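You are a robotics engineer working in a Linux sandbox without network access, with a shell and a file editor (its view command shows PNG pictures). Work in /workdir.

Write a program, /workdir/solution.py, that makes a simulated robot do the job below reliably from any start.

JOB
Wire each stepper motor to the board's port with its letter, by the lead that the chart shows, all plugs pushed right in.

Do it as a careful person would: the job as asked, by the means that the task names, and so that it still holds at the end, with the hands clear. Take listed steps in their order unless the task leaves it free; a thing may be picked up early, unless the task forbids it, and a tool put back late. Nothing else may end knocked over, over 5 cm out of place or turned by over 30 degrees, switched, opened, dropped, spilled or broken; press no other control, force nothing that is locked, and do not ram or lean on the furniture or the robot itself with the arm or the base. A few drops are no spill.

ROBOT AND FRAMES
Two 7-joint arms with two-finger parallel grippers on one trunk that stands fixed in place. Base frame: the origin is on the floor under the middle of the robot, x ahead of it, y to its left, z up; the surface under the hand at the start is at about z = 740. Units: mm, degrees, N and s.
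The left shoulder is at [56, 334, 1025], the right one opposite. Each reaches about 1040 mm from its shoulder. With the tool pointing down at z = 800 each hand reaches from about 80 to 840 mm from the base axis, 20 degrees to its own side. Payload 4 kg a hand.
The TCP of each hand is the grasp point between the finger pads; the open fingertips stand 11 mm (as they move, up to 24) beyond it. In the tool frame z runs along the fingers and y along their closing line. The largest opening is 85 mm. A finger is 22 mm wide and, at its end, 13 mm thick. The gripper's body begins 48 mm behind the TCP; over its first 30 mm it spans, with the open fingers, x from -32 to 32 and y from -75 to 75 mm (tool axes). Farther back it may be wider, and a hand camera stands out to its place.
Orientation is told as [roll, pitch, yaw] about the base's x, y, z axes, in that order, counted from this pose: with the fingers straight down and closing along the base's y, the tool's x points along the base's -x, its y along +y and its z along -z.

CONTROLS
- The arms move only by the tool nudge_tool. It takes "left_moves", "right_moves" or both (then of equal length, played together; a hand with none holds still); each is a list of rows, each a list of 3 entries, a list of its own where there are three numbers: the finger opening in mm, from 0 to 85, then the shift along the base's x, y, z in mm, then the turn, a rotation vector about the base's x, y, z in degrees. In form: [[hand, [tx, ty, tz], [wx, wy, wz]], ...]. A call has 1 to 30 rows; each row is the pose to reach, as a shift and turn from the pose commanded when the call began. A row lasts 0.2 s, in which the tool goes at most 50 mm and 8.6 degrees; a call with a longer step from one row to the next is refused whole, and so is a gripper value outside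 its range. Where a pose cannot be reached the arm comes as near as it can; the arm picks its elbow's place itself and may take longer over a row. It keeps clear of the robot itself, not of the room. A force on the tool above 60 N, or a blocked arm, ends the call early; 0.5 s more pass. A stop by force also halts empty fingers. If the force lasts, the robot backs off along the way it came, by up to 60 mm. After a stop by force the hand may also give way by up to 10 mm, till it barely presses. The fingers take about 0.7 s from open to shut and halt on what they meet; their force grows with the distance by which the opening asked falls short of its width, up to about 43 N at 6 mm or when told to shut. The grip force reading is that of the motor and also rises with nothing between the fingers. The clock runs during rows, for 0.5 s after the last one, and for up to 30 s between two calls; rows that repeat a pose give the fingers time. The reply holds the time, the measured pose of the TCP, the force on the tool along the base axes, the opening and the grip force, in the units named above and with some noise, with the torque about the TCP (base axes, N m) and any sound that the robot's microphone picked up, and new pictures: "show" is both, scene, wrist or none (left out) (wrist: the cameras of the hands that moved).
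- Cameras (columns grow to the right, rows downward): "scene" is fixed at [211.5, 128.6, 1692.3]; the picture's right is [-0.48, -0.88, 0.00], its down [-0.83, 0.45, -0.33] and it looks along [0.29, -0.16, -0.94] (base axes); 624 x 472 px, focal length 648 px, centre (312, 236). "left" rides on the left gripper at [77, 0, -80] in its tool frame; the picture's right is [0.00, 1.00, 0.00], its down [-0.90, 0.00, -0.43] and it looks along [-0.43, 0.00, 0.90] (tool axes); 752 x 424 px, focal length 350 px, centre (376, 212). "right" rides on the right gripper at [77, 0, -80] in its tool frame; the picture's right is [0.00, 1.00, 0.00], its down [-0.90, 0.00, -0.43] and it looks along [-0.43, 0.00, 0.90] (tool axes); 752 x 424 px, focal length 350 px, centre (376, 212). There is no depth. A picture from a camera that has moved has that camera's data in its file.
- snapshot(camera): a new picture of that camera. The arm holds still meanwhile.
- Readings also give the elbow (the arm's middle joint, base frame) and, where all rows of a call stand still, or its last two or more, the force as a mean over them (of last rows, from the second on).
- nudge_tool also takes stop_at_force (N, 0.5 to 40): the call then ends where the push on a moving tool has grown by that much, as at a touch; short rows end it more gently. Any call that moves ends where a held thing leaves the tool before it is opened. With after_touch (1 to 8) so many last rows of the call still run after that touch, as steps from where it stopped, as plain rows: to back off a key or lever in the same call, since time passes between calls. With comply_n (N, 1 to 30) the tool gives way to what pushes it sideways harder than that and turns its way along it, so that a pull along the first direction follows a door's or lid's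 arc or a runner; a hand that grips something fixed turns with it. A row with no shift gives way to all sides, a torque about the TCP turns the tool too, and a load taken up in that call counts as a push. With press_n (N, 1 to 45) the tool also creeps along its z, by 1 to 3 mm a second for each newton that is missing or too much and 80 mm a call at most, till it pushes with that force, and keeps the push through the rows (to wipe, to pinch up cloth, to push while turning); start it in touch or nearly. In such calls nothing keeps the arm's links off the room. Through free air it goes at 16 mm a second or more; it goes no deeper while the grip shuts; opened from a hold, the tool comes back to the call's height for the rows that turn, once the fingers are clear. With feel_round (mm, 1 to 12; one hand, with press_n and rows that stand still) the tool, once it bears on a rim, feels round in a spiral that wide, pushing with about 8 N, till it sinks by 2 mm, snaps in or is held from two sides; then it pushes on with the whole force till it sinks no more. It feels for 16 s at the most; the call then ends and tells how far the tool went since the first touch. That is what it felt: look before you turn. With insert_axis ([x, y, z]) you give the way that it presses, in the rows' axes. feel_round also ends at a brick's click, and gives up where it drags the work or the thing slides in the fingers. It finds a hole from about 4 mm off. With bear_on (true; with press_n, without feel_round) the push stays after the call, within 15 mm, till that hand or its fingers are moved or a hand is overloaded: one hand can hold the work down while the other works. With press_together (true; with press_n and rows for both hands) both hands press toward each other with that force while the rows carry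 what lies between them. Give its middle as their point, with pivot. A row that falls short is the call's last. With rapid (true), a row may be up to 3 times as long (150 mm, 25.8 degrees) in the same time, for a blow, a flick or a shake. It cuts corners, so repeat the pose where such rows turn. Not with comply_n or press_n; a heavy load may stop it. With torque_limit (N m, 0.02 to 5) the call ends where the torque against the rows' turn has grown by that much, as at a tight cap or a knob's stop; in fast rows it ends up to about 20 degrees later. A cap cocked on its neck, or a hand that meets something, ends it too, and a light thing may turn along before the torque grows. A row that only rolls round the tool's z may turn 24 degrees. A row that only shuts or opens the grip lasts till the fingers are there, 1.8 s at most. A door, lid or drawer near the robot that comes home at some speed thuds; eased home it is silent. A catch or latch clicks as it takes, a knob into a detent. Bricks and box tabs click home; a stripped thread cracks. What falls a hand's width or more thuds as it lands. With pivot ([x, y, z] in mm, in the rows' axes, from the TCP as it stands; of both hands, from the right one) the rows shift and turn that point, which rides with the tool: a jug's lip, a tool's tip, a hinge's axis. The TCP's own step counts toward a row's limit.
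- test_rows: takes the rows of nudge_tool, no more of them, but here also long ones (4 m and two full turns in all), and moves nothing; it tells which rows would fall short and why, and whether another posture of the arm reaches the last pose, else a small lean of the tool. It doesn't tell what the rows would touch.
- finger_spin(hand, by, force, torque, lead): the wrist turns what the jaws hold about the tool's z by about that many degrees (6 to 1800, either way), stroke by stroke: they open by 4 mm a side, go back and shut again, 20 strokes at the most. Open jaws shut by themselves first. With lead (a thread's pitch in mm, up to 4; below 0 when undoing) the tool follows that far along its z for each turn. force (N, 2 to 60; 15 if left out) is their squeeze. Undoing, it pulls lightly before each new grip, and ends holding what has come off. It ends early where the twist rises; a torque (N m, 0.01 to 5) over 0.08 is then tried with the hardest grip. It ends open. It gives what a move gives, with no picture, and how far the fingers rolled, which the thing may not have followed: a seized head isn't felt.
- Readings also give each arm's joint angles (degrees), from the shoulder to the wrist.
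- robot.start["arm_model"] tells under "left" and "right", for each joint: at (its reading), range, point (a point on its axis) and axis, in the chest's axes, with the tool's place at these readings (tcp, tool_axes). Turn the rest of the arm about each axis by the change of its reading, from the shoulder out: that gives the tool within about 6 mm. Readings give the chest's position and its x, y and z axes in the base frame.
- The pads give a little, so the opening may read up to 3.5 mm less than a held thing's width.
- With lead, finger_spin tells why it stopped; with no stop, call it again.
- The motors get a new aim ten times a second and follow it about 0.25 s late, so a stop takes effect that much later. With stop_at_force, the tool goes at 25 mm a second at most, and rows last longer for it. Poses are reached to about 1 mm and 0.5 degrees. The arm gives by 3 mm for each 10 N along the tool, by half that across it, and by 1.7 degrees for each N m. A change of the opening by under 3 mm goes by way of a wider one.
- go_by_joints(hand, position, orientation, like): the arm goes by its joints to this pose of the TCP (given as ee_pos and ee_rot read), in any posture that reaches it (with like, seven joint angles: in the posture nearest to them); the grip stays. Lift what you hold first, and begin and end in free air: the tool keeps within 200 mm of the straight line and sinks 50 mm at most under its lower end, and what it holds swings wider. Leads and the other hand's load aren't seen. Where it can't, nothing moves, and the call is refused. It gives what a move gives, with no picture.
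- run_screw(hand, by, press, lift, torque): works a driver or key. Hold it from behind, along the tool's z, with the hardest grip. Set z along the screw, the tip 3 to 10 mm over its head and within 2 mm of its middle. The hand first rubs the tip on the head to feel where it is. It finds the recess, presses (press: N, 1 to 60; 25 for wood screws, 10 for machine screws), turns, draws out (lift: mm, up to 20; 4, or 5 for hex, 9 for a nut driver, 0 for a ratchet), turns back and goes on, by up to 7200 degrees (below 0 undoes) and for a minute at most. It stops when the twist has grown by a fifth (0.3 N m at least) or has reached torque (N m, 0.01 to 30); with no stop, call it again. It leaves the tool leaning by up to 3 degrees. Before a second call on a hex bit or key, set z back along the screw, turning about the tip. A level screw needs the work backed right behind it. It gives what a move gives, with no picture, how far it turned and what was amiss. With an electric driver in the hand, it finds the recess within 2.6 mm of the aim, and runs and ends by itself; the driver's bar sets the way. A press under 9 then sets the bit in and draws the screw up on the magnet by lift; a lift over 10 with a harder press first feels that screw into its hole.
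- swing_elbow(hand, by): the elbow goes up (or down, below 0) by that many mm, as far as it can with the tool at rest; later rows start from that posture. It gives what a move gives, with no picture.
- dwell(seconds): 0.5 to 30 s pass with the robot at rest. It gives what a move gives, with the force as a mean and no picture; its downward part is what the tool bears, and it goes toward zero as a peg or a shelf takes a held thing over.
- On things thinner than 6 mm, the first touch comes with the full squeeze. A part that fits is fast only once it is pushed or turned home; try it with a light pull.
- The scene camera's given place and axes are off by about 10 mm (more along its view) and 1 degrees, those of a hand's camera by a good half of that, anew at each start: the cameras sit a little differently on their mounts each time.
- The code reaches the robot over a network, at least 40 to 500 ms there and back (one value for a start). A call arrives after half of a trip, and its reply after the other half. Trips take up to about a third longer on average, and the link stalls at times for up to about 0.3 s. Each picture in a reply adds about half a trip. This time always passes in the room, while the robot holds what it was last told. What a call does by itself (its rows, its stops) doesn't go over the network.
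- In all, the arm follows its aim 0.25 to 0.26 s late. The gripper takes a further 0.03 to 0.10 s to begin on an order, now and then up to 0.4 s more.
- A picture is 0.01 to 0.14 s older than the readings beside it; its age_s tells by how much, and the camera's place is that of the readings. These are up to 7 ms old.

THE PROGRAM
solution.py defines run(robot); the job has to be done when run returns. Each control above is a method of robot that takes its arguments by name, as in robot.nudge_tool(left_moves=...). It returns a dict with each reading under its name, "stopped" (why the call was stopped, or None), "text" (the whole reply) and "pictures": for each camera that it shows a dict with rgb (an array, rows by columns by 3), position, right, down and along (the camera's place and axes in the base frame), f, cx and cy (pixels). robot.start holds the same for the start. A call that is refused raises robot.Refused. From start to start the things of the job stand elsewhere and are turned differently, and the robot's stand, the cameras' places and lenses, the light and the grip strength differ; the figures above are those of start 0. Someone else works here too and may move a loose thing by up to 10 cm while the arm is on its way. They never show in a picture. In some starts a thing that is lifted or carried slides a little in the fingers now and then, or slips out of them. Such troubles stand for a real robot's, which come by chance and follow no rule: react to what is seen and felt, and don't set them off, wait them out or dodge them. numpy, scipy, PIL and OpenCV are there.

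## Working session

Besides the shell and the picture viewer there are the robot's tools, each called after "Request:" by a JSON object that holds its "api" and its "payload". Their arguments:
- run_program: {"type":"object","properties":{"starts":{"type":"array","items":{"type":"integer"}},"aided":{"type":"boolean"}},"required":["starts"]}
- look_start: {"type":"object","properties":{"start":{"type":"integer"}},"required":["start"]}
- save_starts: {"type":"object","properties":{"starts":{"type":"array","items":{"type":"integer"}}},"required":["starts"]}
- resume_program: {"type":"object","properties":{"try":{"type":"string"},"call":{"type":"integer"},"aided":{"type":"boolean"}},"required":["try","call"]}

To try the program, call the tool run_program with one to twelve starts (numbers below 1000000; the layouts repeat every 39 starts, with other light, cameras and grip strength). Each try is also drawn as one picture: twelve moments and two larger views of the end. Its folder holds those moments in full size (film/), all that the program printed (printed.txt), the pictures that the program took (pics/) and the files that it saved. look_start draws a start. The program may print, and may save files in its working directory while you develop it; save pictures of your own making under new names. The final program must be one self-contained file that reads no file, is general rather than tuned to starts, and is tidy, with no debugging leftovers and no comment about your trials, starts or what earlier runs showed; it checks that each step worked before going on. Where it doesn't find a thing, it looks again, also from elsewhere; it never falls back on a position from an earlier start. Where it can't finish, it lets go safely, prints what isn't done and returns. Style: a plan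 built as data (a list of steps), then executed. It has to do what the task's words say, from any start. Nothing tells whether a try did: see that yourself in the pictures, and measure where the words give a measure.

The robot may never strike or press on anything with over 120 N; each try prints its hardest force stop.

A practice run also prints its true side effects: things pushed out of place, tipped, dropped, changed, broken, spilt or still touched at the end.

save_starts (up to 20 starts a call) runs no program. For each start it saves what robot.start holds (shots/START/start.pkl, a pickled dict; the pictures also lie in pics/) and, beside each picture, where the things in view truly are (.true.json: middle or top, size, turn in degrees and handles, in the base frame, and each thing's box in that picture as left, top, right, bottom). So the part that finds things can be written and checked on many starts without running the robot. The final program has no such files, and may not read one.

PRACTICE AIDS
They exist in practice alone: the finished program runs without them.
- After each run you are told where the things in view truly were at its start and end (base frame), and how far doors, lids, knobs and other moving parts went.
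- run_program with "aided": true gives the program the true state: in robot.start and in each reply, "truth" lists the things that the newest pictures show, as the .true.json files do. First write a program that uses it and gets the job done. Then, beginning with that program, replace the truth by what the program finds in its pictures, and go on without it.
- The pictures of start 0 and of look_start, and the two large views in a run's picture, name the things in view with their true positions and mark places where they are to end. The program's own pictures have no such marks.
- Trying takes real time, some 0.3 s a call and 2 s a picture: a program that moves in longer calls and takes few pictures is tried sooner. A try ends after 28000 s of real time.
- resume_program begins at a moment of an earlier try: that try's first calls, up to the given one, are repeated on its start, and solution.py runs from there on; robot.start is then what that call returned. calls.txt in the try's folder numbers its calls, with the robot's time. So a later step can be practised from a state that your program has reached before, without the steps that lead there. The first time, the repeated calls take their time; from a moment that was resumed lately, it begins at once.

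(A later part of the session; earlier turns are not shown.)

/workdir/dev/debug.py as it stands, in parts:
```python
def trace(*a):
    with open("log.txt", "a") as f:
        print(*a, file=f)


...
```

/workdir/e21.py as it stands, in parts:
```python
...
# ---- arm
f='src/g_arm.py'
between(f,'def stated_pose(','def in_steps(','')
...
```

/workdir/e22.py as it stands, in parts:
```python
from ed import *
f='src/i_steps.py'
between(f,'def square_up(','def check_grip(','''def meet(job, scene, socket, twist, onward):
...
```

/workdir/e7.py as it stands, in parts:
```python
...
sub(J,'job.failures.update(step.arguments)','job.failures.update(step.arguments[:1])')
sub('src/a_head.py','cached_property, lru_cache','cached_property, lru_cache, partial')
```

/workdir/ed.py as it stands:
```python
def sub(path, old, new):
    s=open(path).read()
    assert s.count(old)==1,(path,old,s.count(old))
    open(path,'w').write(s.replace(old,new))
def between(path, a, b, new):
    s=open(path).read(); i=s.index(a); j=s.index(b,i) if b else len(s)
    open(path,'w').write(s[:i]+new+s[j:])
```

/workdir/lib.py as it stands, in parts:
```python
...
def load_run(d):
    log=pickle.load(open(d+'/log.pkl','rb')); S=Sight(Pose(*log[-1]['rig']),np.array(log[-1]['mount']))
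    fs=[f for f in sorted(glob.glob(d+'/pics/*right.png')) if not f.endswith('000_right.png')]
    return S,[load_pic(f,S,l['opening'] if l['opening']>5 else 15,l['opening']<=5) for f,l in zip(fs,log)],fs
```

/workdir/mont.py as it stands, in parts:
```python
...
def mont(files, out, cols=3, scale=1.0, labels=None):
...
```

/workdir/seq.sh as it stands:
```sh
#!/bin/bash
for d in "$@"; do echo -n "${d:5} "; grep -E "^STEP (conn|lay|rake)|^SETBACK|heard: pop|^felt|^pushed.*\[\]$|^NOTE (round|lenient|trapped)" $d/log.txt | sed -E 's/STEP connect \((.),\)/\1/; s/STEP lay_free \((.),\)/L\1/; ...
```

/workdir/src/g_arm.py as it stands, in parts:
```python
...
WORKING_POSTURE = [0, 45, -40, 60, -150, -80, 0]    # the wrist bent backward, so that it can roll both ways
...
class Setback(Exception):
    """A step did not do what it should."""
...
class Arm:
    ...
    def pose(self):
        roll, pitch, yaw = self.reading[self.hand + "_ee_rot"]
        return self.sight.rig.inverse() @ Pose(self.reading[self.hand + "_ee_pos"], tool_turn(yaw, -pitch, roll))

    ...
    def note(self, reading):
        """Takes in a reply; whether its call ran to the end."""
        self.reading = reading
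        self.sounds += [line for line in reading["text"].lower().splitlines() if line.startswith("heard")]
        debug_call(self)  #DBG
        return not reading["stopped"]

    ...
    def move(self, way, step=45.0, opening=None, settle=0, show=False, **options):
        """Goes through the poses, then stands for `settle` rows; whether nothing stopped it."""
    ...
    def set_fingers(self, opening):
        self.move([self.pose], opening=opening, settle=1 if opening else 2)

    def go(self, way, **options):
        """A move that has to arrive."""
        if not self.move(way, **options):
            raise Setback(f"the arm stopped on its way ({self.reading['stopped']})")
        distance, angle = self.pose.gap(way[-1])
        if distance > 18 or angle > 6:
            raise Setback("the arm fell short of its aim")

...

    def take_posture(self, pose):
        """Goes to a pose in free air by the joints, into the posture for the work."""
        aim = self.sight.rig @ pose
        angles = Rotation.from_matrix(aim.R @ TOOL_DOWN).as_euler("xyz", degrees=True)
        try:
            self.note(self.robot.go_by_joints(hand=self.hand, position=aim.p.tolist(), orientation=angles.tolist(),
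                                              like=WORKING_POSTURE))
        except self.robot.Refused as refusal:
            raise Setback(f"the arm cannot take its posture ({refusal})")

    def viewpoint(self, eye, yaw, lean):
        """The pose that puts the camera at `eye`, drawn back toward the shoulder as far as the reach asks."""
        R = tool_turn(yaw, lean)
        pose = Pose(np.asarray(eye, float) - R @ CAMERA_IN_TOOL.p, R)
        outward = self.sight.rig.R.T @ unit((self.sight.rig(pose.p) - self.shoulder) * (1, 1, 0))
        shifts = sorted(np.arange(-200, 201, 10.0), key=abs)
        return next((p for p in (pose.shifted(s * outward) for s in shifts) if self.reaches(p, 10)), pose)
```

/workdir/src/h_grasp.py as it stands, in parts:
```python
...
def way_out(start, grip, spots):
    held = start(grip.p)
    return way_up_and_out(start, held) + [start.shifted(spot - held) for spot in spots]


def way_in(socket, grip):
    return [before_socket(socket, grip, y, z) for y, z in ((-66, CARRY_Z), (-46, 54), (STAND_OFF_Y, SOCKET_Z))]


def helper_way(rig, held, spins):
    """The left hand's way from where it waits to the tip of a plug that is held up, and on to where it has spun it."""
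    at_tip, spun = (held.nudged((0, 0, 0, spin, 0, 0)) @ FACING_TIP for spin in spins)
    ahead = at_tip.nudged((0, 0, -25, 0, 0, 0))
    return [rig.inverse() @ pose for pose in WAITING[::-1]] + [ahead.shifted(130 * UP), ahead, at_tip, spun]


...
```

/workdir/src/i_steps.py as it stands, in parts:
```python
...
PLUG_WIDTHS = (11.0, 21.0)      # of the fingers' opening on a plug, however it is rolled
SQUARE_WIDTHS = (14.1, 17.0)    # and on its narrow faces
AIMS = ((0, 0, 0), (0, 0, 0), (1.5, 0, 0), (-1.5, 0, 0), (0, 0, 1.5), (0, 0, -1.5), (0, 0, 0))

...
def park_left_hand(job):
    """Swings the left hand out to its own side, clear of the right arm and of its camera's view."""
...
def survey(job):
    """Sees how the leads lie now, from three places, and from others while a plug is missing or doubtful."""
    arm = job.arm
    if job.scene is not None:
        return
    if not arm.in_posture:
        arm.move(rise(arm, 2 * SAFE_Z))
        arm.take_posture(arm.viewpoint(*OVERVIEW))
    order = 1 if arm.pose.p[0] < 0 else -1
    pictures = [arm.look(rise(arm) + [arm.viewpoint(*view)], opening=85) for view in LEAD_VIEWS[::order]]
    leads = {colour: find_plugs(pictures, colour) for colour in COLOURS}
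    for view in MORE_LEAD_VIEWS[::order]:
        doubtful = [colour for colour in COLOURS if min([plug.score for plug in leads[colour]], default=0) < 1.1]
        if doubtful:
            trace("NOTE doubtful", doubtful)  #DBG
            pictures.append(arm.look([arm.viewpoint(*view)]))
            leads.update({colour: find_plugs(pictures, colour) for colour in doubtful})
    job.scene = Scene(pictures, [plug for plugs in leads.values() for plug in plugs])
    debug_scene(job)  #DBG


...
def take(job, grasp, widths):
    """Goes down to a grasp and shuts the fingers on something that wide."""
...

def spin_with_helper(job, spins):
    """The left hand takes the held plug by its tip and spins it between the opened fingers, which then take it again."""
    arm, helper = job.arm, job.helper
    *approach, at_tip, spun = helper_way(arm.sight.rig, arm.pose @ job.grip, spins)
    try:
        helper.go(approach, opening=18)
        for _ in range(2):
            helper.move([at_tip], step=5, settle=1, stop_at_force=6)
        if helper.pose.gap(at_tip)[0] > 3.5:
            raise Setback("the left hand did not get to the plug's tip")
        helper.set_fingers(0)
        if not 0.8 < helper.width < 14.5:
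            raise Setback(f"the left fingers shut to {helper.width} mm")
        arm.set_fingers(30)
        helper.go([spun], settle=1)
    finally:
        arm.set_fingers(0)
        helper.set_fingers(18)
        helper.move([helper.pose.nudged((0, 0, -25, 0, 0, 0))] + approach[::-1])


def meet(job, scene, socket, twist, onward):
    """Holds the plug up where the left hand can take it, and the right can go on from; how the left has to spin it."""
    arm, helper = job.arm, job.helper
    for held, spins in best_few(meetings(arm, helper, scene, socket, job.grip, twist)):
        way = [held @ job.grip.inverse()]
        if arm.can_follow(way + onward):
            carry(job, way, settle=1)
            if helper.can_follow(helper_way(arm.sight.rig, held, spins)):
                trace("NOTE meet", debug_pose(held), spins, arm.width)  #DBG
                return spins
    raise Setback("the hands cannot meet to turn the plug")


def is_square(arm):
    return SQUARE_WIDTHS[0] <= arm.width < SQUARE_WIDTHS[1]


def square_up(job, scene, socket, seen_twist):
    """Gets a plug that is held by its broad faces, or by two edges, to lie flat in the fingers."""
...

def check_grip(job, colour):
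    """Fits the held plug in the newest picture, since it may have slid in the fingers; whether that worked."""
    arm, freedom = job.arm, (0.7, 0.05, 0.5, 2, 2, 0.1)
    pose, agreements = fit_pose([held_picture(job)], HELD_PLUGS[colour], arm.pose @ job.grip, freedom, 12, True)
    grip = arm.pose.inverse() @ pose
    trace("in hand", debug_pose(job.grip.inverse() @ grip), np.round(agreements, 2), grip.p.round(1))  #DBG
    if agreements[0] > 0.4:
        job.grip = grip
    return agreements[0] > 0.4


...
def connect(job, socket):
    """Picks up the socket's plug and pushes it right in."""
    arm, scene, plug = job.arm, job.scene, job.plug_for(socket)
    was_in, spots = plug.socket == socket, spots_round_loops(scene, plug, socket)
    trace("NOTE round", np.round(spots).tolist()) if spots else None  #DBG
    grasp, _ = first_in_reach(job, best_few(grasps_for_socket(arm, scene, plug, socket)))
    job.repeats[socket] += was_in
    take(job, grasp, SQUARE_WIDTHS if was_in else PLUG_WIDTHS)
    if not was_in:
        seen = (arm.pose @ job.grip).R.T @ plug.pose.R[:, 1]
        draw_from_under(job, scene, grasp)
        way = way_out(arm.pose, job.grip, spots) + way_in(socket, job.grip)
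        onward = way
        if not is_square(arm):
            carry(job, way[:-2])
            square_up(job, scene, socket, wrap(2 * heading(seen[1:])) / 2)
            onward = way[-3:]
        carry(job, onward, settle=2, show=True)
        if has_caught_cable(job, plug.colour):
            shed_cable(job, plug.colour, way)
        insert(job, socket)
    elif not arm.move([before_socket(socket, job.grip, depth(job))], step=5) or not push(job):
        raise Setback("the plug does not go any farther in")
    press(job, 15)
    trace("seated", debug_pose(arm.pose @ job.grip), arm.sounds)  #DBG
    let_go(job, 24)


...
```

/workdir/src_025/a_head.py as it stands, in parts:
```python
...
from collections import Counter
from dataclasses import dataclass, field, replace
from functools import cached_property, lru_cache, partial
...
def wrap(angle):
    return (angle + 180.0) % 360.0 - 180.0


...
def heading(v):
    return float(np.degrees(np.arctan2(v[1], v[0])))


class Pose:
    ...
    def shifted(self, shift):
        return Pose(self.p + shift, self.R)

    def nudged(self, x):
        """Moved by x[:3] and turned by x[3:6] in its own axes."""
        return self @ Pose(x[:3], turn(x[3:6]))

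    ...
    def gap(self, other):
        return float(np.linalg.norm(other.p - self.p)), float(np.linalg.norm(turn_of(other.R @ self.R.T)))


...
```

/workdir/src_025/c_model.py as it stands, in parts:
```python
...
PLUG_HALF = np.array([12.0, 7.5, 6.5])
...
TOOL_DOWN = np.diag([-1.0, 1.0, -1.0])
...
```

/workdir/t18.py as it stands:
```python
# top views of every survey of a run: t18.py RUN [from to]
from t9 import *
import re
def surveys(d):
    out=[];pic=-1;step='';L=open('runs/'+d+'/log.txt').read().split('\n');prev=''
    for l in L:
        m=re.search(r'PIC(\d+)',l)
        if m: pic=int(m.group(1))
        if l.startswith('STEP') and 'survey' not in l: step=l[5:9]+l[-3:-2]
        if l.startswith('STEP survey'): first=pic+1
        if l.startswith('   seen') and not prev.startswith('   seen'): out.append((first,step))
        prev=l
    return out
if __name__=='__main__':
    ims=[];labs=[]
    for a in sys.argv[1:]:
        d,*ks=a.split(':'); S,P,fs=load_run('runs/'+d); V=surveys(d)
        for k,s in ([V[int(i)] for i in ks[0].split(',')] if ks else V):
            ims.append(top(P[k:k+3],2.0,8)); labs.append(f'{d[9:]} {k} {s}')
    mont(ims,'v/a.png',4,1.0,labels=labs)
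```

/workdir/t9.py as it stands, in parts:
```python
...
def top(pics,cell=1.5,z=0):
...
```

```bash
cd /workdir; cat > e23.py <<'EOF'
from ed import *
f='src/i_steps.py'
between(f,'def spin_with_helper(','def meet(','''def twist_in_hand(job, across):
    """How far the held plug is rolled from flat in the fingers: by their opening, and by where its y axis should point."""
    twists, expected = np.arange(-89, 91.0), heading(((job.arm.pose @ job.grip).R.T @ across)[1:])
    widths = 2 * abs(np.c_[np.cos(np.radians(twists)), np.sin(np.radians(twists))]) @ PLUG_HALF[1:]
    return twists[np.hypot((widths - job.arm.width) / 0.35, wrap(2 * (twists - expected)) / 60).argmin()]


def spin_with_helper(job, spins):
    """The left hand takes the held plug by its tip and spins it between the right fingers, which then take it again.

    Gives the plug's twist in them after that.
    """
    arm, helper = job.arm, job.helper
    *approach, at_tip, spun = helper_way(arm.sight.rig, arm.pose @ job.grip, spins)
    try:
        helper.go(approach, opening=18)
        for _ in range(2):
            helper.move([at_tip], step=5, settle=1, stop_at_force=6)
        if helper.pose.gap(at_tip)[0] > 3.5:
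            raise Setback("the left hand did not get to the plug's tip")
        helper.set_fingers(0)
        if not 0.8 < helper.width < 14.5:
            raise Setback(f"the left fingers shut to {helper.width} mm")
        arm.set_fingers(30)
        helper.move([spun], settle=1)
        across = helper.pose.R[:, 0]
    finally:
        arm.set_fingers(0)
        helper.set_fingers(18)
        for way in [helper.pose.nudged((0, 0, -25, 0, 0, 0))], approach[::-1]:
            any(helper.move(way) for _ in range(3))
    if arm.width < PLUG_WIDTHS[0]:
        job.grip = None
        raise Setback("the plug was lost between the hands")
    return twist_in_hand(job, across)


''')
between(f,'def is_square(','def check_grip(','''def square_up(job, scene, socket, twist):
    """Gets a plug that is held by its broad faces, or by two edges, to lie flat in the fingers."""
    for _ in range(3):
        twist = spin_with_helper(job, meet(job, scene, socket, twist, way_in(socket, job.grip)))
        trace("NOTE twist", twist, job.arm.width)  #DBG
        if abs(twist) <= FLAT:
            return
    raise Setback("the plug does not lie flat in the fingers")


''')
sub(f,'''SQUARE_WIDTHS = (14.1, 17.0)    # and on its narrow faces
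''','''FLAT = 7                        # how far a plug may be rolled in the fingers and still go in
''')
sub(f,'take(job, grasp, SQUARE_WIDTHS if was_in else PLUG_WIDTHS)','take(job, grasp, PLUG_WIDTHS)')
sub(f,'''        seen = (arm.pose @ job.grip).R.T @ plug.pose.R[:, 1]
''','''        twist = twist_in_hand(job, plug.pose.R[:, 1])
''')
sub(f,'''        way = way_out(arm.pose, job.grip, spots) + way_in(socket, job.grip)
        onward = way
        if not is_square(arm):
''','''        onward = way = way_out(arm.pose, job.grip, spots) + way_in(socket, job.grip)
        if abs(twist) > FLAT:
''')
sub(f,'square_up(job, scene, socket, wrap(2 * heading(seen[1:])) / 2)','square_up(job, scene, socket, twist)')
sub(f,'''    arm = job.arm
    if job.scene is not None:
        return
''','''    arm = job.arm
    if job.scene is not None:
        return
    park_left_hand(job)
''')
f='src/g_arm.py'
between(f,'    def take_posture(','    def viewpoint(','''    def take_posture(self, pose):
        """Goes by the joints into the posture for the work, at or near a pose in free air."""
        for shift in (0, 0, 0), (0, -40, 70), (100, 0, 30), (-100, 0, 30), (0, -100, 0):
            aim = self.sight.rig @ pose.shifted(shift)
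            angles = Rotation.from_matrix(aim.R @ TOOL_DOWN).as_euler("xyz", degrees=True)
            with suppress(self.robot.Refused):
                return self.note(self.robot.go_by_joints(hand=self.hand, position=aim.p.tolist(), orientation=angles.tolist(),
                                                         like=WORKING_POSTURE))
        raise Setback("the arm cannot take its posture")

''')
sub('src/a_head.py','from dataclasses','from contextlib import suppress\nfrom dataclasses')
EOF
python3 e23.py; ./build.sh dev
```

```text
1892 solution.py
```

Request:
{"api": "run_program", "payload": {"starts": [252,234,244,245,247,248,249,253,257,261,262,263]}}

```text
start 252: the program ran to its end; ended at 474 s after 172 calls; force stops 0; side effects: none; picture: runs/028_start252/film.png
truly, at the start (base frame, mm): green motor lead middle [526.0, -106.0, 746.0]; green plug middle [399.0, 24.0, 747.0], turned -135.0 degrees; green plug middle [655.0, -235.0, 746.0], turned 43.0 degrees; red motor lead middle [392.0, -1.0, 743.0]; red plug middle [280.0, 143.0, 746.0], turned 43.0 degrees; red plug middle [478.0, -160.0, 746.0], turned -157.0 degrees; yellow motor lead middle [549.0, -111.0, 747.0]; yellow plug middle [454.0, 46.0, 747.0], turned -45.0 degrees; yellow plug middle [651.0, -262.0, 748.0], turned -50.0 degrees; blue motor lead middle [478.0, -43.0, 745.0]; blue plug middle [391.0, 116.0, 746.0], turned 26.0 degrees; blue plug middle [593.0, -183.0, 751.0], turned -133.0 degrees; wiring chart middle [759.0, 212.0, 873.0], turned -46.0 degrees
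truly, at the end (base frame, mm): green motor lead middle [568.0, -75.0, 772.0]; green plug middle [553.0, 55.0, 780.0], turned 135.0 degrees; green plug middle [704.0, -95.0, 780.0], turned 135.0 degrees; red motor lead middle [432.0, 44.0, 761.0]; red plug middle [478.0, 131.0, 780.0], turned -45.0 degrees; red plug middle [528.0, 81.0, 780.0], turned -45.0 degrees; yellow motor lead middle [561.0, -85.0, 768.0]; yellow plug middle [604.0, 4.0, 780.0], turned 135.0 degrees; yellow plug middle [655.0, -46.0, 780.0], turned 135.0 degrees; blue motor lead middle [450.0, 53.0, 762.0]; blue plug middle [428.0, 181.0, 780.0], turned -45.0 degrees; blue plug middle [579.0, 30.0, 781.0], turned -45.0 degrees; wiring chart middle [759.0, 212.0, 873.0], turned -46.0 degrees
truly, parts that move: little finger link turns from 0 (shut) to 95 (open) degrees: 85 at the start, 85 to 85 on the way, 85 at the end; little finger tip turns from 0 (shut) to 95 (open) degrees: 85 at the start, 85 to 85 on the way, 85 at the end
All eight plugs are right in.

start 234: the program ran to its end; ended at 549 s after 214 calls; force stops 0; side effects: none; picture: runs/028_start234/film.png
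truly, at the start (base frame, mm): green motor lead middle [525.0, -69.0, 743.0]; green plug middle [421.0, 81.0, 746.0], turned 35.0 degrees; green plug middle [629.0, -219.0, 746.0], turned -145.0 degrees; red motor lead middle [574.0, -20.0, 743.0]; red plug middle [487.0, 140.0, 747.0], turned 30.0 degrees; red plug middle [659.0, -182.0, 746.0], turned -152.0 degrees; yellow motor lead middle [464.0, 40.0, 743.0]; yellow plug middle [338.0, 170.0, 746.0], turned 48.0 degrees; yellow plug middle [563.0, -112.0, 746.0], turned -154.0 degrees; blue motor lead middle [522.0, 89.0, 743.0]; blue plug middle [400.0, 224.0, 746.0], turned 42.0 degrees; blue plug middle [645.0, -46.0, 746.0], turned -138.0 degrees; wiring chart middle [746.0, 278.0, 873.0], turned -48.0 degrees
truly, at the end (base frame, mm): green motor lead middle [573.0, -9.0, 769.0]; green plug middle [553.0, 126.0, 780.0], turned -45.0 degrees; green plug middle [704.0, -25.0, 780.0], turned -45.0 degrees; red motor lead middle [421.0, 137.0, 767.0]; red plug middle [478.0, 202.0, 780.0], turned -45.0 degrees; red plug middle [528.0, 152.0, 780.0], turned -45.0 degrees; yellow motor lead middle [568.0, -23.0, 762.0]; yellow plug middle [604.0, 75.0, 780.0], turned -45.0 degrees; yellow plug middle [655.0, 25.0, 780.0], turned -45.0 degrees; blue motor lead middle [445.0, 121.0, 763.0]; blue plug middle [428.0, 251.0, 780.0], turned -45.0 degrees; blue plug middle [579.0, 101.0, 780.0], turned -45.0 degrees; wiring chart middle [746.0, 278.0, 873.0], turned -48.0 degrees
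truly, parts that move: little finger link turns from 0 (shut) to 95 (open) degrees: 85 at the start, 85 to 85 on the way, 85 at the end; little finger tip turns from 0 (shut) to 95 (open) degrees: 85 at the start, 85 to 85 on the way, 85 at the end
All eight plugs are right in.

start 244: the program ran to its end; ended at 450 s after 183 calls; force stops 0; side effects: none; picture: runs/028_start244/film.png
truly, at the start (base frame, mm): green motor lead middle [518.0, -163.0, 743.0]; green plug middle [371.0, -55.0, 746.0], turned 54.0 degrees; green plug middle [664.0, -272.0, 746.0], turned -126.0 degrees; red motor lead middle [439.0, -34.0, 743.0]; red plug middle [303.0, 87.0, 746.0], turned 48.0 degrees; red plug middle [576.0, -155.0, 746.0], turned -132.0 degrees; yellow motor lead middle [599.0, -75.0, 743.0]; yellow plug middle [444.0, 20.0, 746.0], turned 58.0 degrees; yellow plug middle [754.0, -172.0, 746.0], turned -122.0 degrees; blue motor lead middle [511.0, 35.0, 743.0]; blue plug middle [364.0, 144.0, 746.0], turned 54.0 degrees; blue plug middle [658.0, -73.0, 746.0], turned -126.0 degrees; wiring chart middle [774.0, 188.0, 873.0], turned -46.0 degrees
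truly, at the end (base frame, mm): green motor lead middle [572.0, -78.0, 766.0]; green plug middle [553.0, 55.0, 780.0], turned -45.0 degrees; green plug middle [704.0, -95.0, 780.0], turned -45.0 degrees; red motor lead middle [478.0, 33.0, 763.0]; red plug middle [478.0, 131.0, 780.0], turned -45.0 degrees; red plug middle [528.0, 81.0, 780.0], turned -45.0 degrees; yellow motor lead middle [568.0, -93.0, 760.0]; yellow plug middle [604.0, 4.0, 780.0], turned -45.0 degrees; yellow plug middle [655.0, -46.0, 780.0], turned -45.0 degrees; blue motor lead middle [446.0, 53.0, 759.0]; blue plug middle [428.0, 181.0, 780.0], turned -45.0 degrees; blue plug middle [579.0, 30.0, 780.0], turned -45.0 degrees; wiring chart middle [774.0, 188.0, 873.0], turned -46.0 degrees
truly, parts that move: little finger link turns from 0 (shut) to 95 (open) degrees: 85 at the start, 85 to 85 on the way, 85 at the end; little finger tip turns from 0 (shut) to 95 (open) degrees: 85 at the start, 85 to 85 on the way, 85 at the end
All eight plugs are right in.

start 245: the program ran to its end; ended at 416 s after 174 calls; force stops 0; side effects: none; picture: runs/028_start245/film.png
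truly, at the start (base frame, mm): green motor lead middle [514.0, -123.0, 743.0]; green plug middle [375.0, -5.0, 746.0], turned 49.0 degrees; green plug middle [652.0, -243.0, 746.0], turned -131.0 degrees; red motor lead middle [403.0, 36.0, 743.0]; red plug middle [270.0, 161.0, 746.0], turned 47.0 degrees; red plug middle [537.0, -88.0, 746.0], turned -133.0 degrees; yellow motor lead middle [457.0, 89.0, 743.0]; yellow plug middle [329.0, 218.0, 746.0], turned 35.0 degrees; yellow plug middle [600.0, -24.0, 746.0], turned -129.0 degrees; blue motor lead middle [515.0, 31.0, 744.0]; blue plug middle [416.0, 184.0, 746.0], turned 36.0 degrees; blue plug middle [608.0, -126.0, 746.0], turned -149.0 degrees; wiring chart middle [702.0, 311.0, 873.0], turned -45.0 degrees
truly, at the end (base frame, mm): green motor lead middle [573.0, -9.0, 769.0]; green plug middle [553.0, 126.0, 780.0], turned -45.0 degrees; green plug middle [704.0, -25.0, 780.0], turned -45.0 degrees; red motor lead middle [431.0, 115.0, 761.0]; red plug middle [477.0, 202.0, 780.0], turned -45.0 degrees; red plug middle [528.0, 152.0, 780.0], turned -45.0 degrees; yellow motor lead middle [567.0, -22.0, 762.0]; yellow plug middle [604.0, 75.0, 780.0], turned -45.0 degrees; yellow plug middle [655.0, 25.0, 780.0], turned -45.0 degrees; blue motor lead middle [445.0, 121.0, 763.0]; blue plug middle [428.0, 252.0, 780.0], turned -45.0 degrees; blue plug middle [579.0, 101.0, 780.0], turned -45.0 degrees; wiring chart middle [702.0, 311.0, 873.0], turned -45.0 degrees
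truly, parts that move: little finger link turns from 0 (shut) to 95 (open) degrees: 85 at the start, 85 to 85 on the way, 85 at the end; little finger tip turns from 0 (shut) to 95 (open) degrees: 85 at the start, 85 to 85 on the way, 85 at the end
All eight plugs are right in.

start 247: the program ran to its end; ended at 399 s after 155 calls; force stops 0; side effects: none; picture: runs/028_start247/film.png
truly, at the start (base frame, mm): green motor lead middle [407.0, -88.0, 743.0]; green plug middle [270.0, 33.0, 746.0], turned 48.0 degrees; green plug middle [542.0, -211.0, 746.0], turned -132.0 degrees; red motor lead middle [483.0, -115.0, 743.0]; red plug middle [357.0, 16.0, 746.0], turned 44.0 degrees; red plug middle [611.0, -245.0, 746.0], turned -136.0 degrees; yellow motor lead middle [466.0, 43.0, 743.0]; yellow plug middle [367.0, 195.0, 746.0], turned 33.0 degrees; yellow plug middle [565.0, -111.0, 746.0], turned -147.0 degrees; blue motor lead middle [466.0, 51.0, 744.0]; blue plug middle [311.0, 147.0, 746.0], turned 58.0 degrees; blue plug middle [622.0, -44.0, 746.0], turned -122.0 degrees; printed robot hand middle [818.0, -272.0, 818.0], turned -45.0 degrees; wiring chart middle [769.0, 161.0, 873.0], turned -44.0 degrees
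truly, at the end (base frame, mm): green motor lead middle [574.0, -79.0, 764.0]; green plug middle [553.0, 56.0, 780.0], turned -45.0 degrees; green plug middle [704.0, -95.0, 780.0], turned -45.0 degrees; red motor lead middle [432.0, 44.0, 761.0]; red plug middle [478.0, 131.0, 780.0], turned -45.0 degrees; red plug middle [528.0, 81.0, 780.0], turned -45.0 degrees; yellow motor lead middle [567.0, -34.0, 763.0]; yellow plug middle [604.0, 4.0, 780.0], turned -45.0 degrees; yellow plug middle [655.0, -46.0, 780.0], turned -45.0 degrees; blue motor lead middle [445.0, 52.0, 759.0]; blue plug middle [428.0, 181.0, 780.0], turned -45.0 degrees; blue plug middle [579.0, 30.0, 780.0], turned -45.0 degrees; wiring chart middle [769.0, 161.0, 873.0], turned -44.0 degrees
truly, parts that move: little finger link turns from 0 (shut) to 95 (open) degrees: 85 at the start, 85 to 85 on the way, 85 at the end; little finger tip turns from 0 (shut) to 95 (open) degrees: 85 at the start, 85 to 85 on the way, 85 at the end
All eight plugs are right in.

start 248: the program ran to its end; ended at 417 s after 155 calls; force stops 0; side effects: none; picture: runs/028_start248/film.png
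truly, at the start (base frame, mm): green motor lead middle [314.0, -388.0, 743.0]; green plug middle [292.0, -207.0, 746.0], turned 7.0 degrees; green plug middle [336.0, -569.0, 746.0], turned -173.0 degrees; red motor lead middle [319.0, -265.0, 743.0]; red plug middle [301.0, -84.0, 746.0], turned 6.0 degrees; red plug middle [338.0, -447.0, 746.0], turned -174.0 degrees; yellow motor lead middle [367.0, -246.0, 743.0]; yellow plug middle [352.0, -64.0, 746.0], turned 4.0 degrees; yellow plug middle [380.0, -428.0, 746.0], turned -176.0 degrees; blue motor lead middle [426.0, -270.0, 743.0]; blue plug middle [414.0, -88.0, 746.0], turned 4.0 degrees; blue plug middle [440.0, -452.0, 746.0], turned -176.0 degrees; printed robot hand middle [436.0, -671.0, 818.0], turned -90.0 degrees; wiring chart middle [723.0, -342.0, 873.0], turned -95.0 degrees; little finger link middle [380.0, -833.0, 795.0], turned to 85.0 degrees (shut 0.0, open 95.0); printed little finger middle [397.0, -833.0, 780.0], turned -90.0 degrees
truly, at the end (base frame, mm): green motor lead middle [399.0, -361.0, 768.0]; green plug middle [481.0, -252.0, 780.0], turned -90.0 degrees; green plug middle [481.0, -465.0, 780.0], turned -90.0 degrees; red motor lead middle [387.0, -174.0, 762.0]; red plug middle [481.0, -145.0, 780.0], turned -90.0 degrees; red plug middle [480.0, -216.0, 780.0], turned -90.0 degrees; yellow motor lead middle [386.0, -366.0, 761.0]; yellow plug middle [481.0, -324.0, 780.0], turned -90.0 degrees; yellow plug middle [480.0, -395.0, 780.0], turned -90.0 degrees; blue motor lead middle [400.0, -179.0, 762.0]; blue plug middle [481.0, -75.0, 780.0], turned -90.0 degrees; blue plug middle [481.0, -288.0, 780.0], turned -90.0 degrees; wiring chart middle [723.0, -342.0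, 873.0], turned -95.0 degrees
truly, parts that move: little finger link turns from 0 (shut) to 95 (open) degrees: 85 at the start, 85 to 85 on the way, 85 at the end; little finger tip turns from 0 (shut) to 95 (open) degrees: 85 at the start, 85 to 85 on the way, 85 at the end
All eight plugs are right in.

start 249: the program ran to its end; ended at 495 s after 209 calls; force stops 0; side effects: none; picture: runs/028_start249/film.png
truly, at the start (base frame, mm): green motor lead middle [473.0, -41.0, 743.0]; green plug middle [346.0, 90.0, 746.0], turned 44.0 degrees; green plug middle [598.0, -174.0, 746.0], turned -136.0 degrees; red motor lead middle [441.0, 49.0, 743.0]; red plug middle [321.0, 187.0, 746.0], turned 41.0 degrees; red plug middle [563.0, -87.0, 746.0], turned -139.0 degrees; yellow motor lead middle [542.0, -22.0, 743.0]; yellow plug middle [412.0, 107.0, 746.0], turned 45.0 degrees; yellow plug middle [670.0, -151.0, 746.0], turned -135.0 degrees; blue motor lead middle [601.0, 21.0, 743.0]; blue plug middle [476.0, 155.0, 746.0], turned 43.0 degrees; blue plug middle [726.0, -112.0, 746.0], turned -137.0 degrees; wiring chart middle [715.0, 307.0, 873.0], turned -47.0 degrees
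truly, at the end (base frame, mm): green motor lead middle [573.0, -9.0, 769.0]; green plug middle [553.0, 126.0, 780.0], turned -45.0 degrees; green plug middle [704.0, -25.0, 780.0], turned -45.0 degrees; red motor lead middle [432.0, 115.0, 762.0]; red plug middle [477.0, 202.0, 780.0], turned -45.0 degrees; red plug middle [528.0, 152.0, 780.0], turned -45.0 degrees; yellow motor lead middle [567.0, -22.0, 761.0]; yellow plug middle [604.0, 75.0, 780.0], turned -45.0 degrees; yellow plug middle [655.0, 25.0, 780.0], turned -45.0 degrees; blue motor lead middle [445.0, 121.0, 763.0]; blue plug middle [428.0, 251.0, 780.0], turned -45.0 degrees; blue plug middle [579.0, 101.0, 780.0], turned -45.0 degrees; wiring chart middle [715.0, 307.0, 873.0], turned -47.0 degrees
All eight plugs are right in.

start 253: the program ran to its end; ended at 434 s after 168 calls; force stops 0; side effects: none; picture: runs/028_start253/film.png
truly, at the start (base frame, mm): green motor lead middle [537.0, -208.0, 743.0]; green plug middle [396.0, -92.0, 746.0], turned 50.0 degrees; green plug middle [677.0, -325.0, 746.0], turned -130.0 degrees; red motor lead middle [461.0, -58.0, 743.0]; red plug middle [323.0, 61.0, 746.0], turned 49.0 degrees; red plug middle [600.0, -176.0, 746.0], turned -131.0 degrees; yellow motor lead middle [565.0, -109.0, 743.0]; yellow plug middle [435.0, 19.0, 746.0], turned 45.0 degrees; yellow plug middle [694.0, -238.0, 746.0], turned -135.0 degrees; blue motor lead middle [630.0, -109.0, 743.0]; blue plug middle [511.0, 28.0, 746.0], turned 41.0 degrees; blue plug middle [751.0, -246.0, 746.0], turned -139.0 degrees; wiring chart middle [792.0, 146.0, 873.0], turned -45.0 degrees
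truly, at the end (base frame, mm): green motor lead middle [609.0, -115.0, 768.0]; green plug middle [589.0, 20.0, 780.0], turned -45.0 degrees; green plug middle [739.0, -131.0, 780.0], turned -45.0 degrees; red motor lead middle [467.0, 9.0, 762.0]; red plug middle [513.0, 96.0, 780.0], turned -45.0 degrees; red plug middle [563.0, 45.0, 780.0], turned -45.0 degrees; yellow motor lead middle [602.0, -128.0, 761.0]; yellow plug middle [640.0, -31.0, 780.0], turned -45.0 degrees; yellow plug middle [690.0, -81.0, 780.0], turned -45.0 degrees; blue motor lead middle [480.0, 15.0, 762.0]; blue plug middle [463.0, 145.0, 780.0], turned -45.0 degrees; blue plug middle [614.0, -6.0, 781.0], turned -45.0 degrees; wiring chart middle [792.0, 146.0, 873.0], turned -45.0 degrees
All eight plugs are right in.

start 257: the program ran to its end; ended at 573 s after 226 calls; force stops 0; side effects: none; picture: runs/028_start257/film.png
truly, at the start (base frame, mm): green motor lead middle [409.0, -75.0, 743.0]; green plug middle [267.0, 40.0, 746.0], turned 51.0 degrees; green plug middle [550.0, -191.0, 746.0], turned -129.0 degrees; red motor lead middle [524.0, -104.0, 743.0]; red plug middle [394.0, 24.0, 746.0], turned 45.0 degrees; red plug middle [655.0, -232.0, 746.0], turned -135.0 degrees; yellow motor lead middle [483.0, -27.0, 743.0]; yellow plug middle [346.0, 93.0, 746.0], turned 49.0 degrees; yellow plug middle [620.0, -147.0, 746.0], turned -131.0 degrees; blue motor lead middle [547.0, 12.0, 743.0]; blue plug middle [409.0, 132.0, 746.0], turned 49.0 degrees; blue plug middle [685.0, -107.0, 746.0], turned -131.0 degrees; wiring chart middle [721.0, 207.0, 873.0], turned -46.0 degrees
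truly, at the end (base frame, mm): green motor lead middle [578.0, -82.0, 783.0]; green plug middle [553.0, 56.0, 780.0], turned -45.0 degrees; green plug middle [704.0, -95.0, 780.0], turned -45.0 degrees; red motor lead middle [456.0, 41.0, 761.0]; red plug middle [478.0, 131.0, 780.0], turned -45.0 degrees; red plug middle [528.0, 81.0, 780.0], turned -45.0 degrees; yellow motor lead middle [551.0, -35.0, 774.0]; yellow plug middle [604.0, 4.0, 780.0], turned -45.0 degrees; yellow plug middle [654.0, -46.0, 780.0], turned -46.0 degrees; blue motor lead middle [444.0, 56.0, 759.0]; blue plug middle [428.0, 181.0, 780.0], turned -45.0 degrees; blue plug middle [579.0, 30.0, 780.0], turned -45.0 degrees; wiring chart middle [721.0, 207.0, 873.0], turned -46.0 degrees
truly, parts that move: little finger link turns from 0 (shut) to 95 (open) degrees: 85 at the start, 85 to 85 on the way, 85 at the end; little finger tip turns from 0 (shut) to 95 (open) degrees: 85 at the start, 85 to 85 on the way, 85 at the end
lay_free (motor X) failed: the fingers shut to 0.0 mm
All eight plugs are right in.

start 261: the program ran to its end; ended at 416 s after 173 calls; force stops 0; side effects: none; picture: runs/028_start261/film.png
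truly, at the start (base frame, mm): green motor lead middle [518.0, -13.0, 743.0]; green plug middle [385.0, 112.0, 746.0], turned 46.0 degrees; green plug middle [650.0, -139.0, 746.0], turned -134.0 degrees; red motor lead middle [471.0, 58.0, 743.0]; red plug middle [342.0, 187.0, 746.0], turned 45.0 degrees; red plug middle [601.0, -71.0, 746.0], turned -135.0 degrees; yellow motor lead middle [618.0, 38.0, 743.0]; yellow plug middle [472.0, 147.0, 746.0], turned 53.0 degrees; yellow plug middle [764.0, -72.0, 746.0], turned -127.0 degrees; blue motor lead middle [581.0, 105.0, 743.0]; blue plug middle [445.0, 227.0, 746.0], turned 48.0 degrees; blue plug middle [717.0, -16.0, 746.0], turned -132.0 degrees; wiring chart middle [763.0, 323.0, 873.0], turned -47.0 degrees
truly, at the end (base frame, mm): green motor lead middle [609.0, 26.0, 768.0]; green plug middle [589.0, 162.0, 780.0], turned -45.0 degrees; green plug middle [739.0, 11.0, 780.0], turned -45.0 degrees; red motor lead middle [467.0, 150.0, 761.0]; red plug middle [513.0, 237.0, 780.0], turned -45.0 degrees; red plug middle [563.0, 187.0, 780.0], turned -45.0 degrees; yellow motor lead middle [602.0, 14.0, 761.0]; yellow plug middle [640.0, 111.0, 780.0], turned -45.0 degrees; yellow plug middle [690.0, 60.0, 780.0], turned -45.0 degrees; blue motor lead middle [480.0, 159.0, 759.0]; blue plug middle [463.0, 287.0, 780.0], turned -45.0 degrees; blue plug middle [614.0, 136.0, 780.0], turned -45.0 degrees; wiring chart middle [763.0, 323.0, 873.0], turned -47.0 degrees
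truly, parts that move: little finger link turns from 0 (shut) to 95 (open) degrees: 85 at the start, 85 to 85 on the way, 85 at the end; little finger tip turns from 0 (shut) to 95 (open) degrees: 85 at the start, 85 to 85 on the way, 85 at the end
All eight plugs are right in.

start 262: the program ran to its end; ended at 436 s after 177 calls; force stops 0; side effects: none; picture: runs/028_start262/film.png
truly, at the start (base frame, mm): green motor lead middle [424.0, 65.0, 743.0]; green plug middle [288.0, 187.0, 746.0], turned 48.0 degrees; green plug middle [559.0, -58.0, 746.0], turned -132.0 degrees; red motor lead middle [441.0, 157.0, 743.0]; red plug middle [324.0, 290.0, 746.0], turned 56.0 degrees; red plug middle [491.0, -11.0, 751.0], turned -178.0 degrees; yellow motor lead middle [548.0, 5.0, 744.0]; yellow plug middle [387.0, 77.0, 747.0], turned 79.0 degrees; yellow plug middle [682.0, -116.0, 746.0], turned -140.0 degrees; blue motor lead middle [591.0, 67.0, 743.0]; blue plug middle [458.0, 191.0, 746.0], turned 47.0 degrees; blue plug middle [726.0, -56.0, 746.0], turned -132.0 degrees; wiring chart middle [731.0, 377.0, 873.0], turned -43.0 degrees
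truly, at the end (base frame, mm): green motor lead middle [573.0, 62.0, 768.0]; green plug middle [553.0, 197.0, 780.0], turned -45.0 degrees; green plug middle [704.0, 46.0, 780.0], turned -45.0 degrees; red motor lead middle [431.0, 186.0, 761.0]; red plug middle [477.0, 273.0, 780.0], turned -45.0 degrees; red plug middle [528.0, 222.0, 780.0], turned -45.0 degrees; yellow motor lead middle [566.0, 49.0, 761.0]; yellow plug middle [604.0, 146.0, 780.0], turned -45.0 degrees; yellow plug middle [654.0, 96.0, 780.0], turned -45.0 degrees; blue motor lead middle [445.0, 192.0, 762.0]; blue plug middle [428.0, 322.0, 780.0], turned -45.0 degrees; blue plug middle [579.0, 172.0, 780.0], turned -45.0 degrees; wiring chart middle [731.0, 377.0, 873.0], turned -43.0 degrees
All eight plugs are right in.

start 263: the program ran to its end; ended at 534 s after 226 calls; force stops 0; side effects: none; picture: runs/028_start263/film.png
truly, at the start (base frame, mm): green motor lead middle [437.0, 28.0, 743.0]; green plug middle [320.0, 167.0, 746.0], turned 40.0 degrees; green plug middle [554.0, -113.0, 746.0], turned -140.0 degrees; red motor lead middle [510.0, 30.0, 743.0]; red plug middle [387.0, 165.0, 746.0], turned 43.0 degrees; red plug middle [634.0, -104.0, 746.0], turned -137.0 degrees; yellow motor lead middle [586.0, 58.0, 743.0]; yellow plug middle [489.0, 211.0, 746.0], turned 39.0 degrees; yellow plug middle [684.0, -93.0, 746.0], turned -139.0 degrees; blue motor lead middle [514.0, 106.0, 744.0]; blue plug middle [398.0, 239.0, 746.0], turned 30.0 degrees; blue plug middle [670.0, 15.0, 747.0], turned -112.0 degrees; wiring chart middle [726.0, 366.0, 873.0], turned -41.0 degrees
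truly, at the end (base frame, mm): green motor lead middle [573.0, 62.0, 768.0]; green plug middle [553.0, 197.0, 780.0], turned -45.0 degrees; green plug middle [704.0, 46.0, 780.0], turned -45.0 degrees; red motor lead middle [432.0, 186.0, 761.0]; red plug middle [478.0, 273.0, 780.0], turned -45.0 degrees; red plug middle [528.0, 223.0, 780.0], turned -45.0 degrees; yellow motor lead middle [548.0, 109.0, 762.0]; yellow plug middle [604.0, 146.0, 780.0], turned -46.0 degrees; yellow plug middle [654.0, 96.0, 780.0], turned -46.0 degrees; blue motor lead middle [463.0, 187.0, 761.0]; blue plug middle [428.0, 322.0, 780.0], turned -45.0 degrees; blue plug middle [579.0, 171.0, 780.0], turned -45.0 degrees; wiring chart middle [726.0, 366.0, 873.0], turned -41.0 degrees
truly, parts that move: little finger link turns from 0 (shut) to 95 (open) degrees: 85 at the start, 85 to 85 on the way, 85 at the end; little finger tip turns from 0 (shut) to 95 (open) degrees: 85 at the start, 85 to 85 on the way, 85 at the end
connect (port E) failed: the plug does not go any farther in
All eight plugs are right in.
```

```bash
cd /workdir; cp -r src src_028; ./seq.sh runs/028_*; grep -n "STEP connect (5" runs/028_start263/log.txt; awk '/STEP connect \(5/{c++} c==2' runs/028_start263/log.txt | head -40 | cut -c1-230; grep "seen yellow" runs/028_start263/log.txt | tail -8
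```

```text
028_start234 L3 1 L2 2 L5 POP 1 2 0 4 5 6 7 3 All eight plugs are right in.
028_start244 R4 L5 L2 0 4 6 5 7 m 3 1 2 o All eight plugs are right in.
028_start245 L5 L2 0 4 6 5 3 7 1 2 o All eight plugs are right in.
028_start247 L5 4 0 1 2 5 o 6 3 7 All eight plugs are right in.
028_start248 L2 0 4 5 o 6 1 2 3 7 All eight plugs are right in.
028_start249 L2 L5 L2 L3 0 4 6 5 1 2 m 3 7 All eight plugs are right in.
028_start252 5 6 L3 7 3 4 o 0 1 2 All eight plugs are right in.
028_start253 L5 L2 0 4 6 5 1 2 o 7 3 All eight plugs are right in.
028_start257 L5 L1 ! L1 0 4 6 L5 L2 5 3 7 1 2 o All eight plugs are right in.
028_start261 L2 L3 6 5 4 o 0 1 2 3 7 All eight plugs are right in.
028_start262 L6 0 4 5 L6 1 2 6 m 3 7 All eight plugs are right in.
028_start263 L1 L5 6 5 m 5 m ! POP L5 5 4 o 0 7 3 1 2 All eight plugs are right in.
123:STEP connect (5,)
171:STEP connect (5,)
235:STEP connect (5,)
STEP connect (5,)
grasp yellow [53.6, -24.0, 59.6] y90.1 l8.0 r0.0 24 0.0 0.17
      t219.1 [52.6, -27.2, 98.9] y90.2 l8.0 r-0.3 F [0.6, 0.4, -0.5] o 24.3 q [27, 66, -46, 46, -136, -72, -14] PIC29  
closer yellow 1.31 [8.1 4.1] [0.51 0.62 0.68 0.44] ([54.0, -16.7, 38.3], [-4.2, -1.5, 90.8])
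      t220.6 [54.5, -27.1, 90.2] y90.1 l7.9 r0.2 F [-0.6, 0.1, 0.5] o 24.3 q [27, 67, -46, 46, -136, -71, -14]   
      t221.8 [54.9, -26.5, 76.9] y90.1 l8.0 r-0.3 F [0.5, 0.6, -0.5] o 24.3 q [27, 68, -45, 47, -135, -70, -15]   
      t223.2 [54.3, -22.6, 60.9] y90.1 l8.3 r0.2 F [-0.1, 0.2, 0.3] o 24.3 q [27, 69, -44, 47, -136, -68, -14]   
      t224.2 [54.2, -23.0, 59.6] y90.2 l7.8 r0.0 F [0.1, 0.1, 0.2] o 24.3 q [28, 69, -44, 46, -136, -68, -14]   
down [ 0.2 -0.1  0. ]
      t225.7 [54.2, -23.0, 60.0] y90.2 l7.8 r0.0 F [-0.3, -0.5, 0.2] o 15.4 q [28, 69, -44, 46, -136, -68, -14]   
      t226.5 [54.0, -22.5, 60.5] y90.2 l6.4 r-0.1 F [-0.0, 0.8, -0.3] o 15.4 q [29, 70, -44, 42, -137, -72, -12]   
lined up ([54.0, -16.7, 38.7], [-0.1, -0.1, 90.2])
      t228.2 [54.0, -20.2, 60.9] y90.1 l5.6 r-0.1 F [0.1, -2.8, 0.6] o 14.8 q [30, 71, -44, 40, -137, -74, -12]  stopped in row 5 (right hand): the force on the tool changed by as much as was asked; the commanded  
pushed ([54.0, -14.8, 39.0], [-0.1, 0.7, 90.1]) []
      t229.6 [54.0, -19.5, 61.4] y90.1 l4.4 r-0.1 F [1.0, -21.8, 6.0] o 14.8 q [31, 73, -44, 36, -137, -77, -10]   
pressed ([54.0, -14.5, 39.4], [-0.1, 1.9, 90.1]) []
SETBACK the plug does not go any farther in
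      t231.4 [52.5, -94.6, 46.9] y90.1 l6.4 r-0.0 F [0.1, 0.8, 0.8] o 14.8 q [22, 63, -44, 67, -135, -60, -22]   ['heard: pop']
      t233.1 [52.7, -93.7, 30.3] y90.1 l6.3 r0.1 F [0.1, 0.0, 1.6] o 14.8 q [22, 64, -43, 68, -134, -58, -23]  stopped in row 4 (right hand): the force on the tool changed by as much as was asked; the commanded  
      t234.4 [52.7, -93.7, 30.2] y90.1 l6.3 r0.1 F [-0.1, 0.2, -0.1] o 23.8 q [22, 64, -43, 68, -134, -58, -23]   
      t235.6 [52.7, -98.4, 80.3] y90.1 l6.3 r0.1 F [0.5, 0.4, -0.9] o 23.8 q [21, 60, -46, 67, -136, -63, -22]   
STEP survey ()
      t237.6 [128.1, -134.1, 255.6] y89.9 l-2.8 r0.0 F [0.4, -0.6, 0.8] o 85.2 q [20, 54, -49, 41, -142, -98, -5] PIC30  
      t239.7 [0.0, -186.6, 232.6] y90.1 l7.5 r-0.0 F [-0.4, 0.1, 0.0] o 85.2 q [17, 40, -54, 79, -144, -70, -27] PIC31  
      t241.8 [-117.7, -131.1, 258.1] y89.9 l-2.8 r0.0 F [0.2, 0.1, 0.7] o 85.2 q [43, 55, -48, 40, -144, -98, -27] PIC32  
   seen red ([-89.4, -172.7, 6.2], [-1.1, 0.5, 175.8]) 1.78 
   seen red ([274.7, -167.0, 7.1], [0.9, -0.5, 6.2]) 1.75 
   seen green ([202.0, -230.4, 6.2], [0.4, -1.1, -4.5]) 1.77 
   seen green ([-162.5, -198.4, 5.8], [-0.8, -0.2, 175.2]) 1.76 
   seen blue ([-104.1, -131.9, 6.0], [-0.7, -0.7, 153.9]) 1.78 
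   seen blue ([216.2, -83.3, 6.7], [-0.5, -1.1, 46.0]) 1.74 
   seen yellow ([-1.6, -110.5, 5.8], [-3.4, -2.0, 125.1]) 1.78 
   seen yellow ([125.2, -10.8, 40.0], [-0.6, -0.7, 91.4]) 1.64 socket 6
order 14.7 (0, 4, 5, 7, 3, 1, 2) {0, 1, 2, 3, 4, 5, 7}
NOTE stage 5 4.4 2.0
STEP lay_free (5,)
move [-77.5, -96.4, 27.8] y125.1 l10.0 r0.0 (np.float64(4.94), True)
grasp yellow [2.5, -116.4, 26.8] y125.1 l10.0 r0.0 24 0.0 0.0
      t251.9 [5.7, -124.0, 64.6] y125.1 l10.1 r-0.1 F [-0.5, 0.1, -0.9] o 23.9 q [16, 62, -54, 78, -130, -56, 4] PIC33  
closer yellow 1.76 [1.2 4.1] [0.88 0.99 0.93 0.81] ([-1.7, -110.8, 5.8], [-2.8, -1.3, 124.2])
   seen yellow ([124.7, -11.2, 40.0], [-1.4, -0.6, 89.8]) 1.67 socket 6
   seen yellow ([54.1, -11.1, 40.0], [-0.5, -1.0, 90.2]) 1.64 socket 5
   seen yellow ([124.8, -10.9, 40.0], [-1.2, -0.6, 89.7]) 1.66 socket 6
   seen yellow ([54.3, -10.3, 40.0], [-0.4, -1.3, 89.6]) 1.61 socket 5
   seen yellow ([124.4, -10.9, 40.0], [-0.4, -0.5, 87.8]) 1.66 socket 6
   seen yellow ([54.0, -11.4, 40.0], [-0.2, -0.9, 90.1]) 1.65 socket 5
   seen yellow ([124.8, -11.1, 40.0], [-1.0, -0.6, 89.3]) 1.67 socket 6
   seen yellow ([54.2, -10.6, 40.0], [-0.3, -1.1, 90.6]) 1.66 socket 5
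```

```bash
cd /workdir; python3 - <<'EOF'
from t18 import *
import glob
ims=[];labs=[]
for d in sorted(glob.glob('runs/028_*')):
    S,P,fs=load_run(d); k,s=surveys(d[5:])[-1]
    ims.append(top(P[k:k+3],2.0,8)); labs.append(d[14:])
mont(ims,'v/a.png',4,1.0,labels=labs)
EOF
```

```text
(no output)
```

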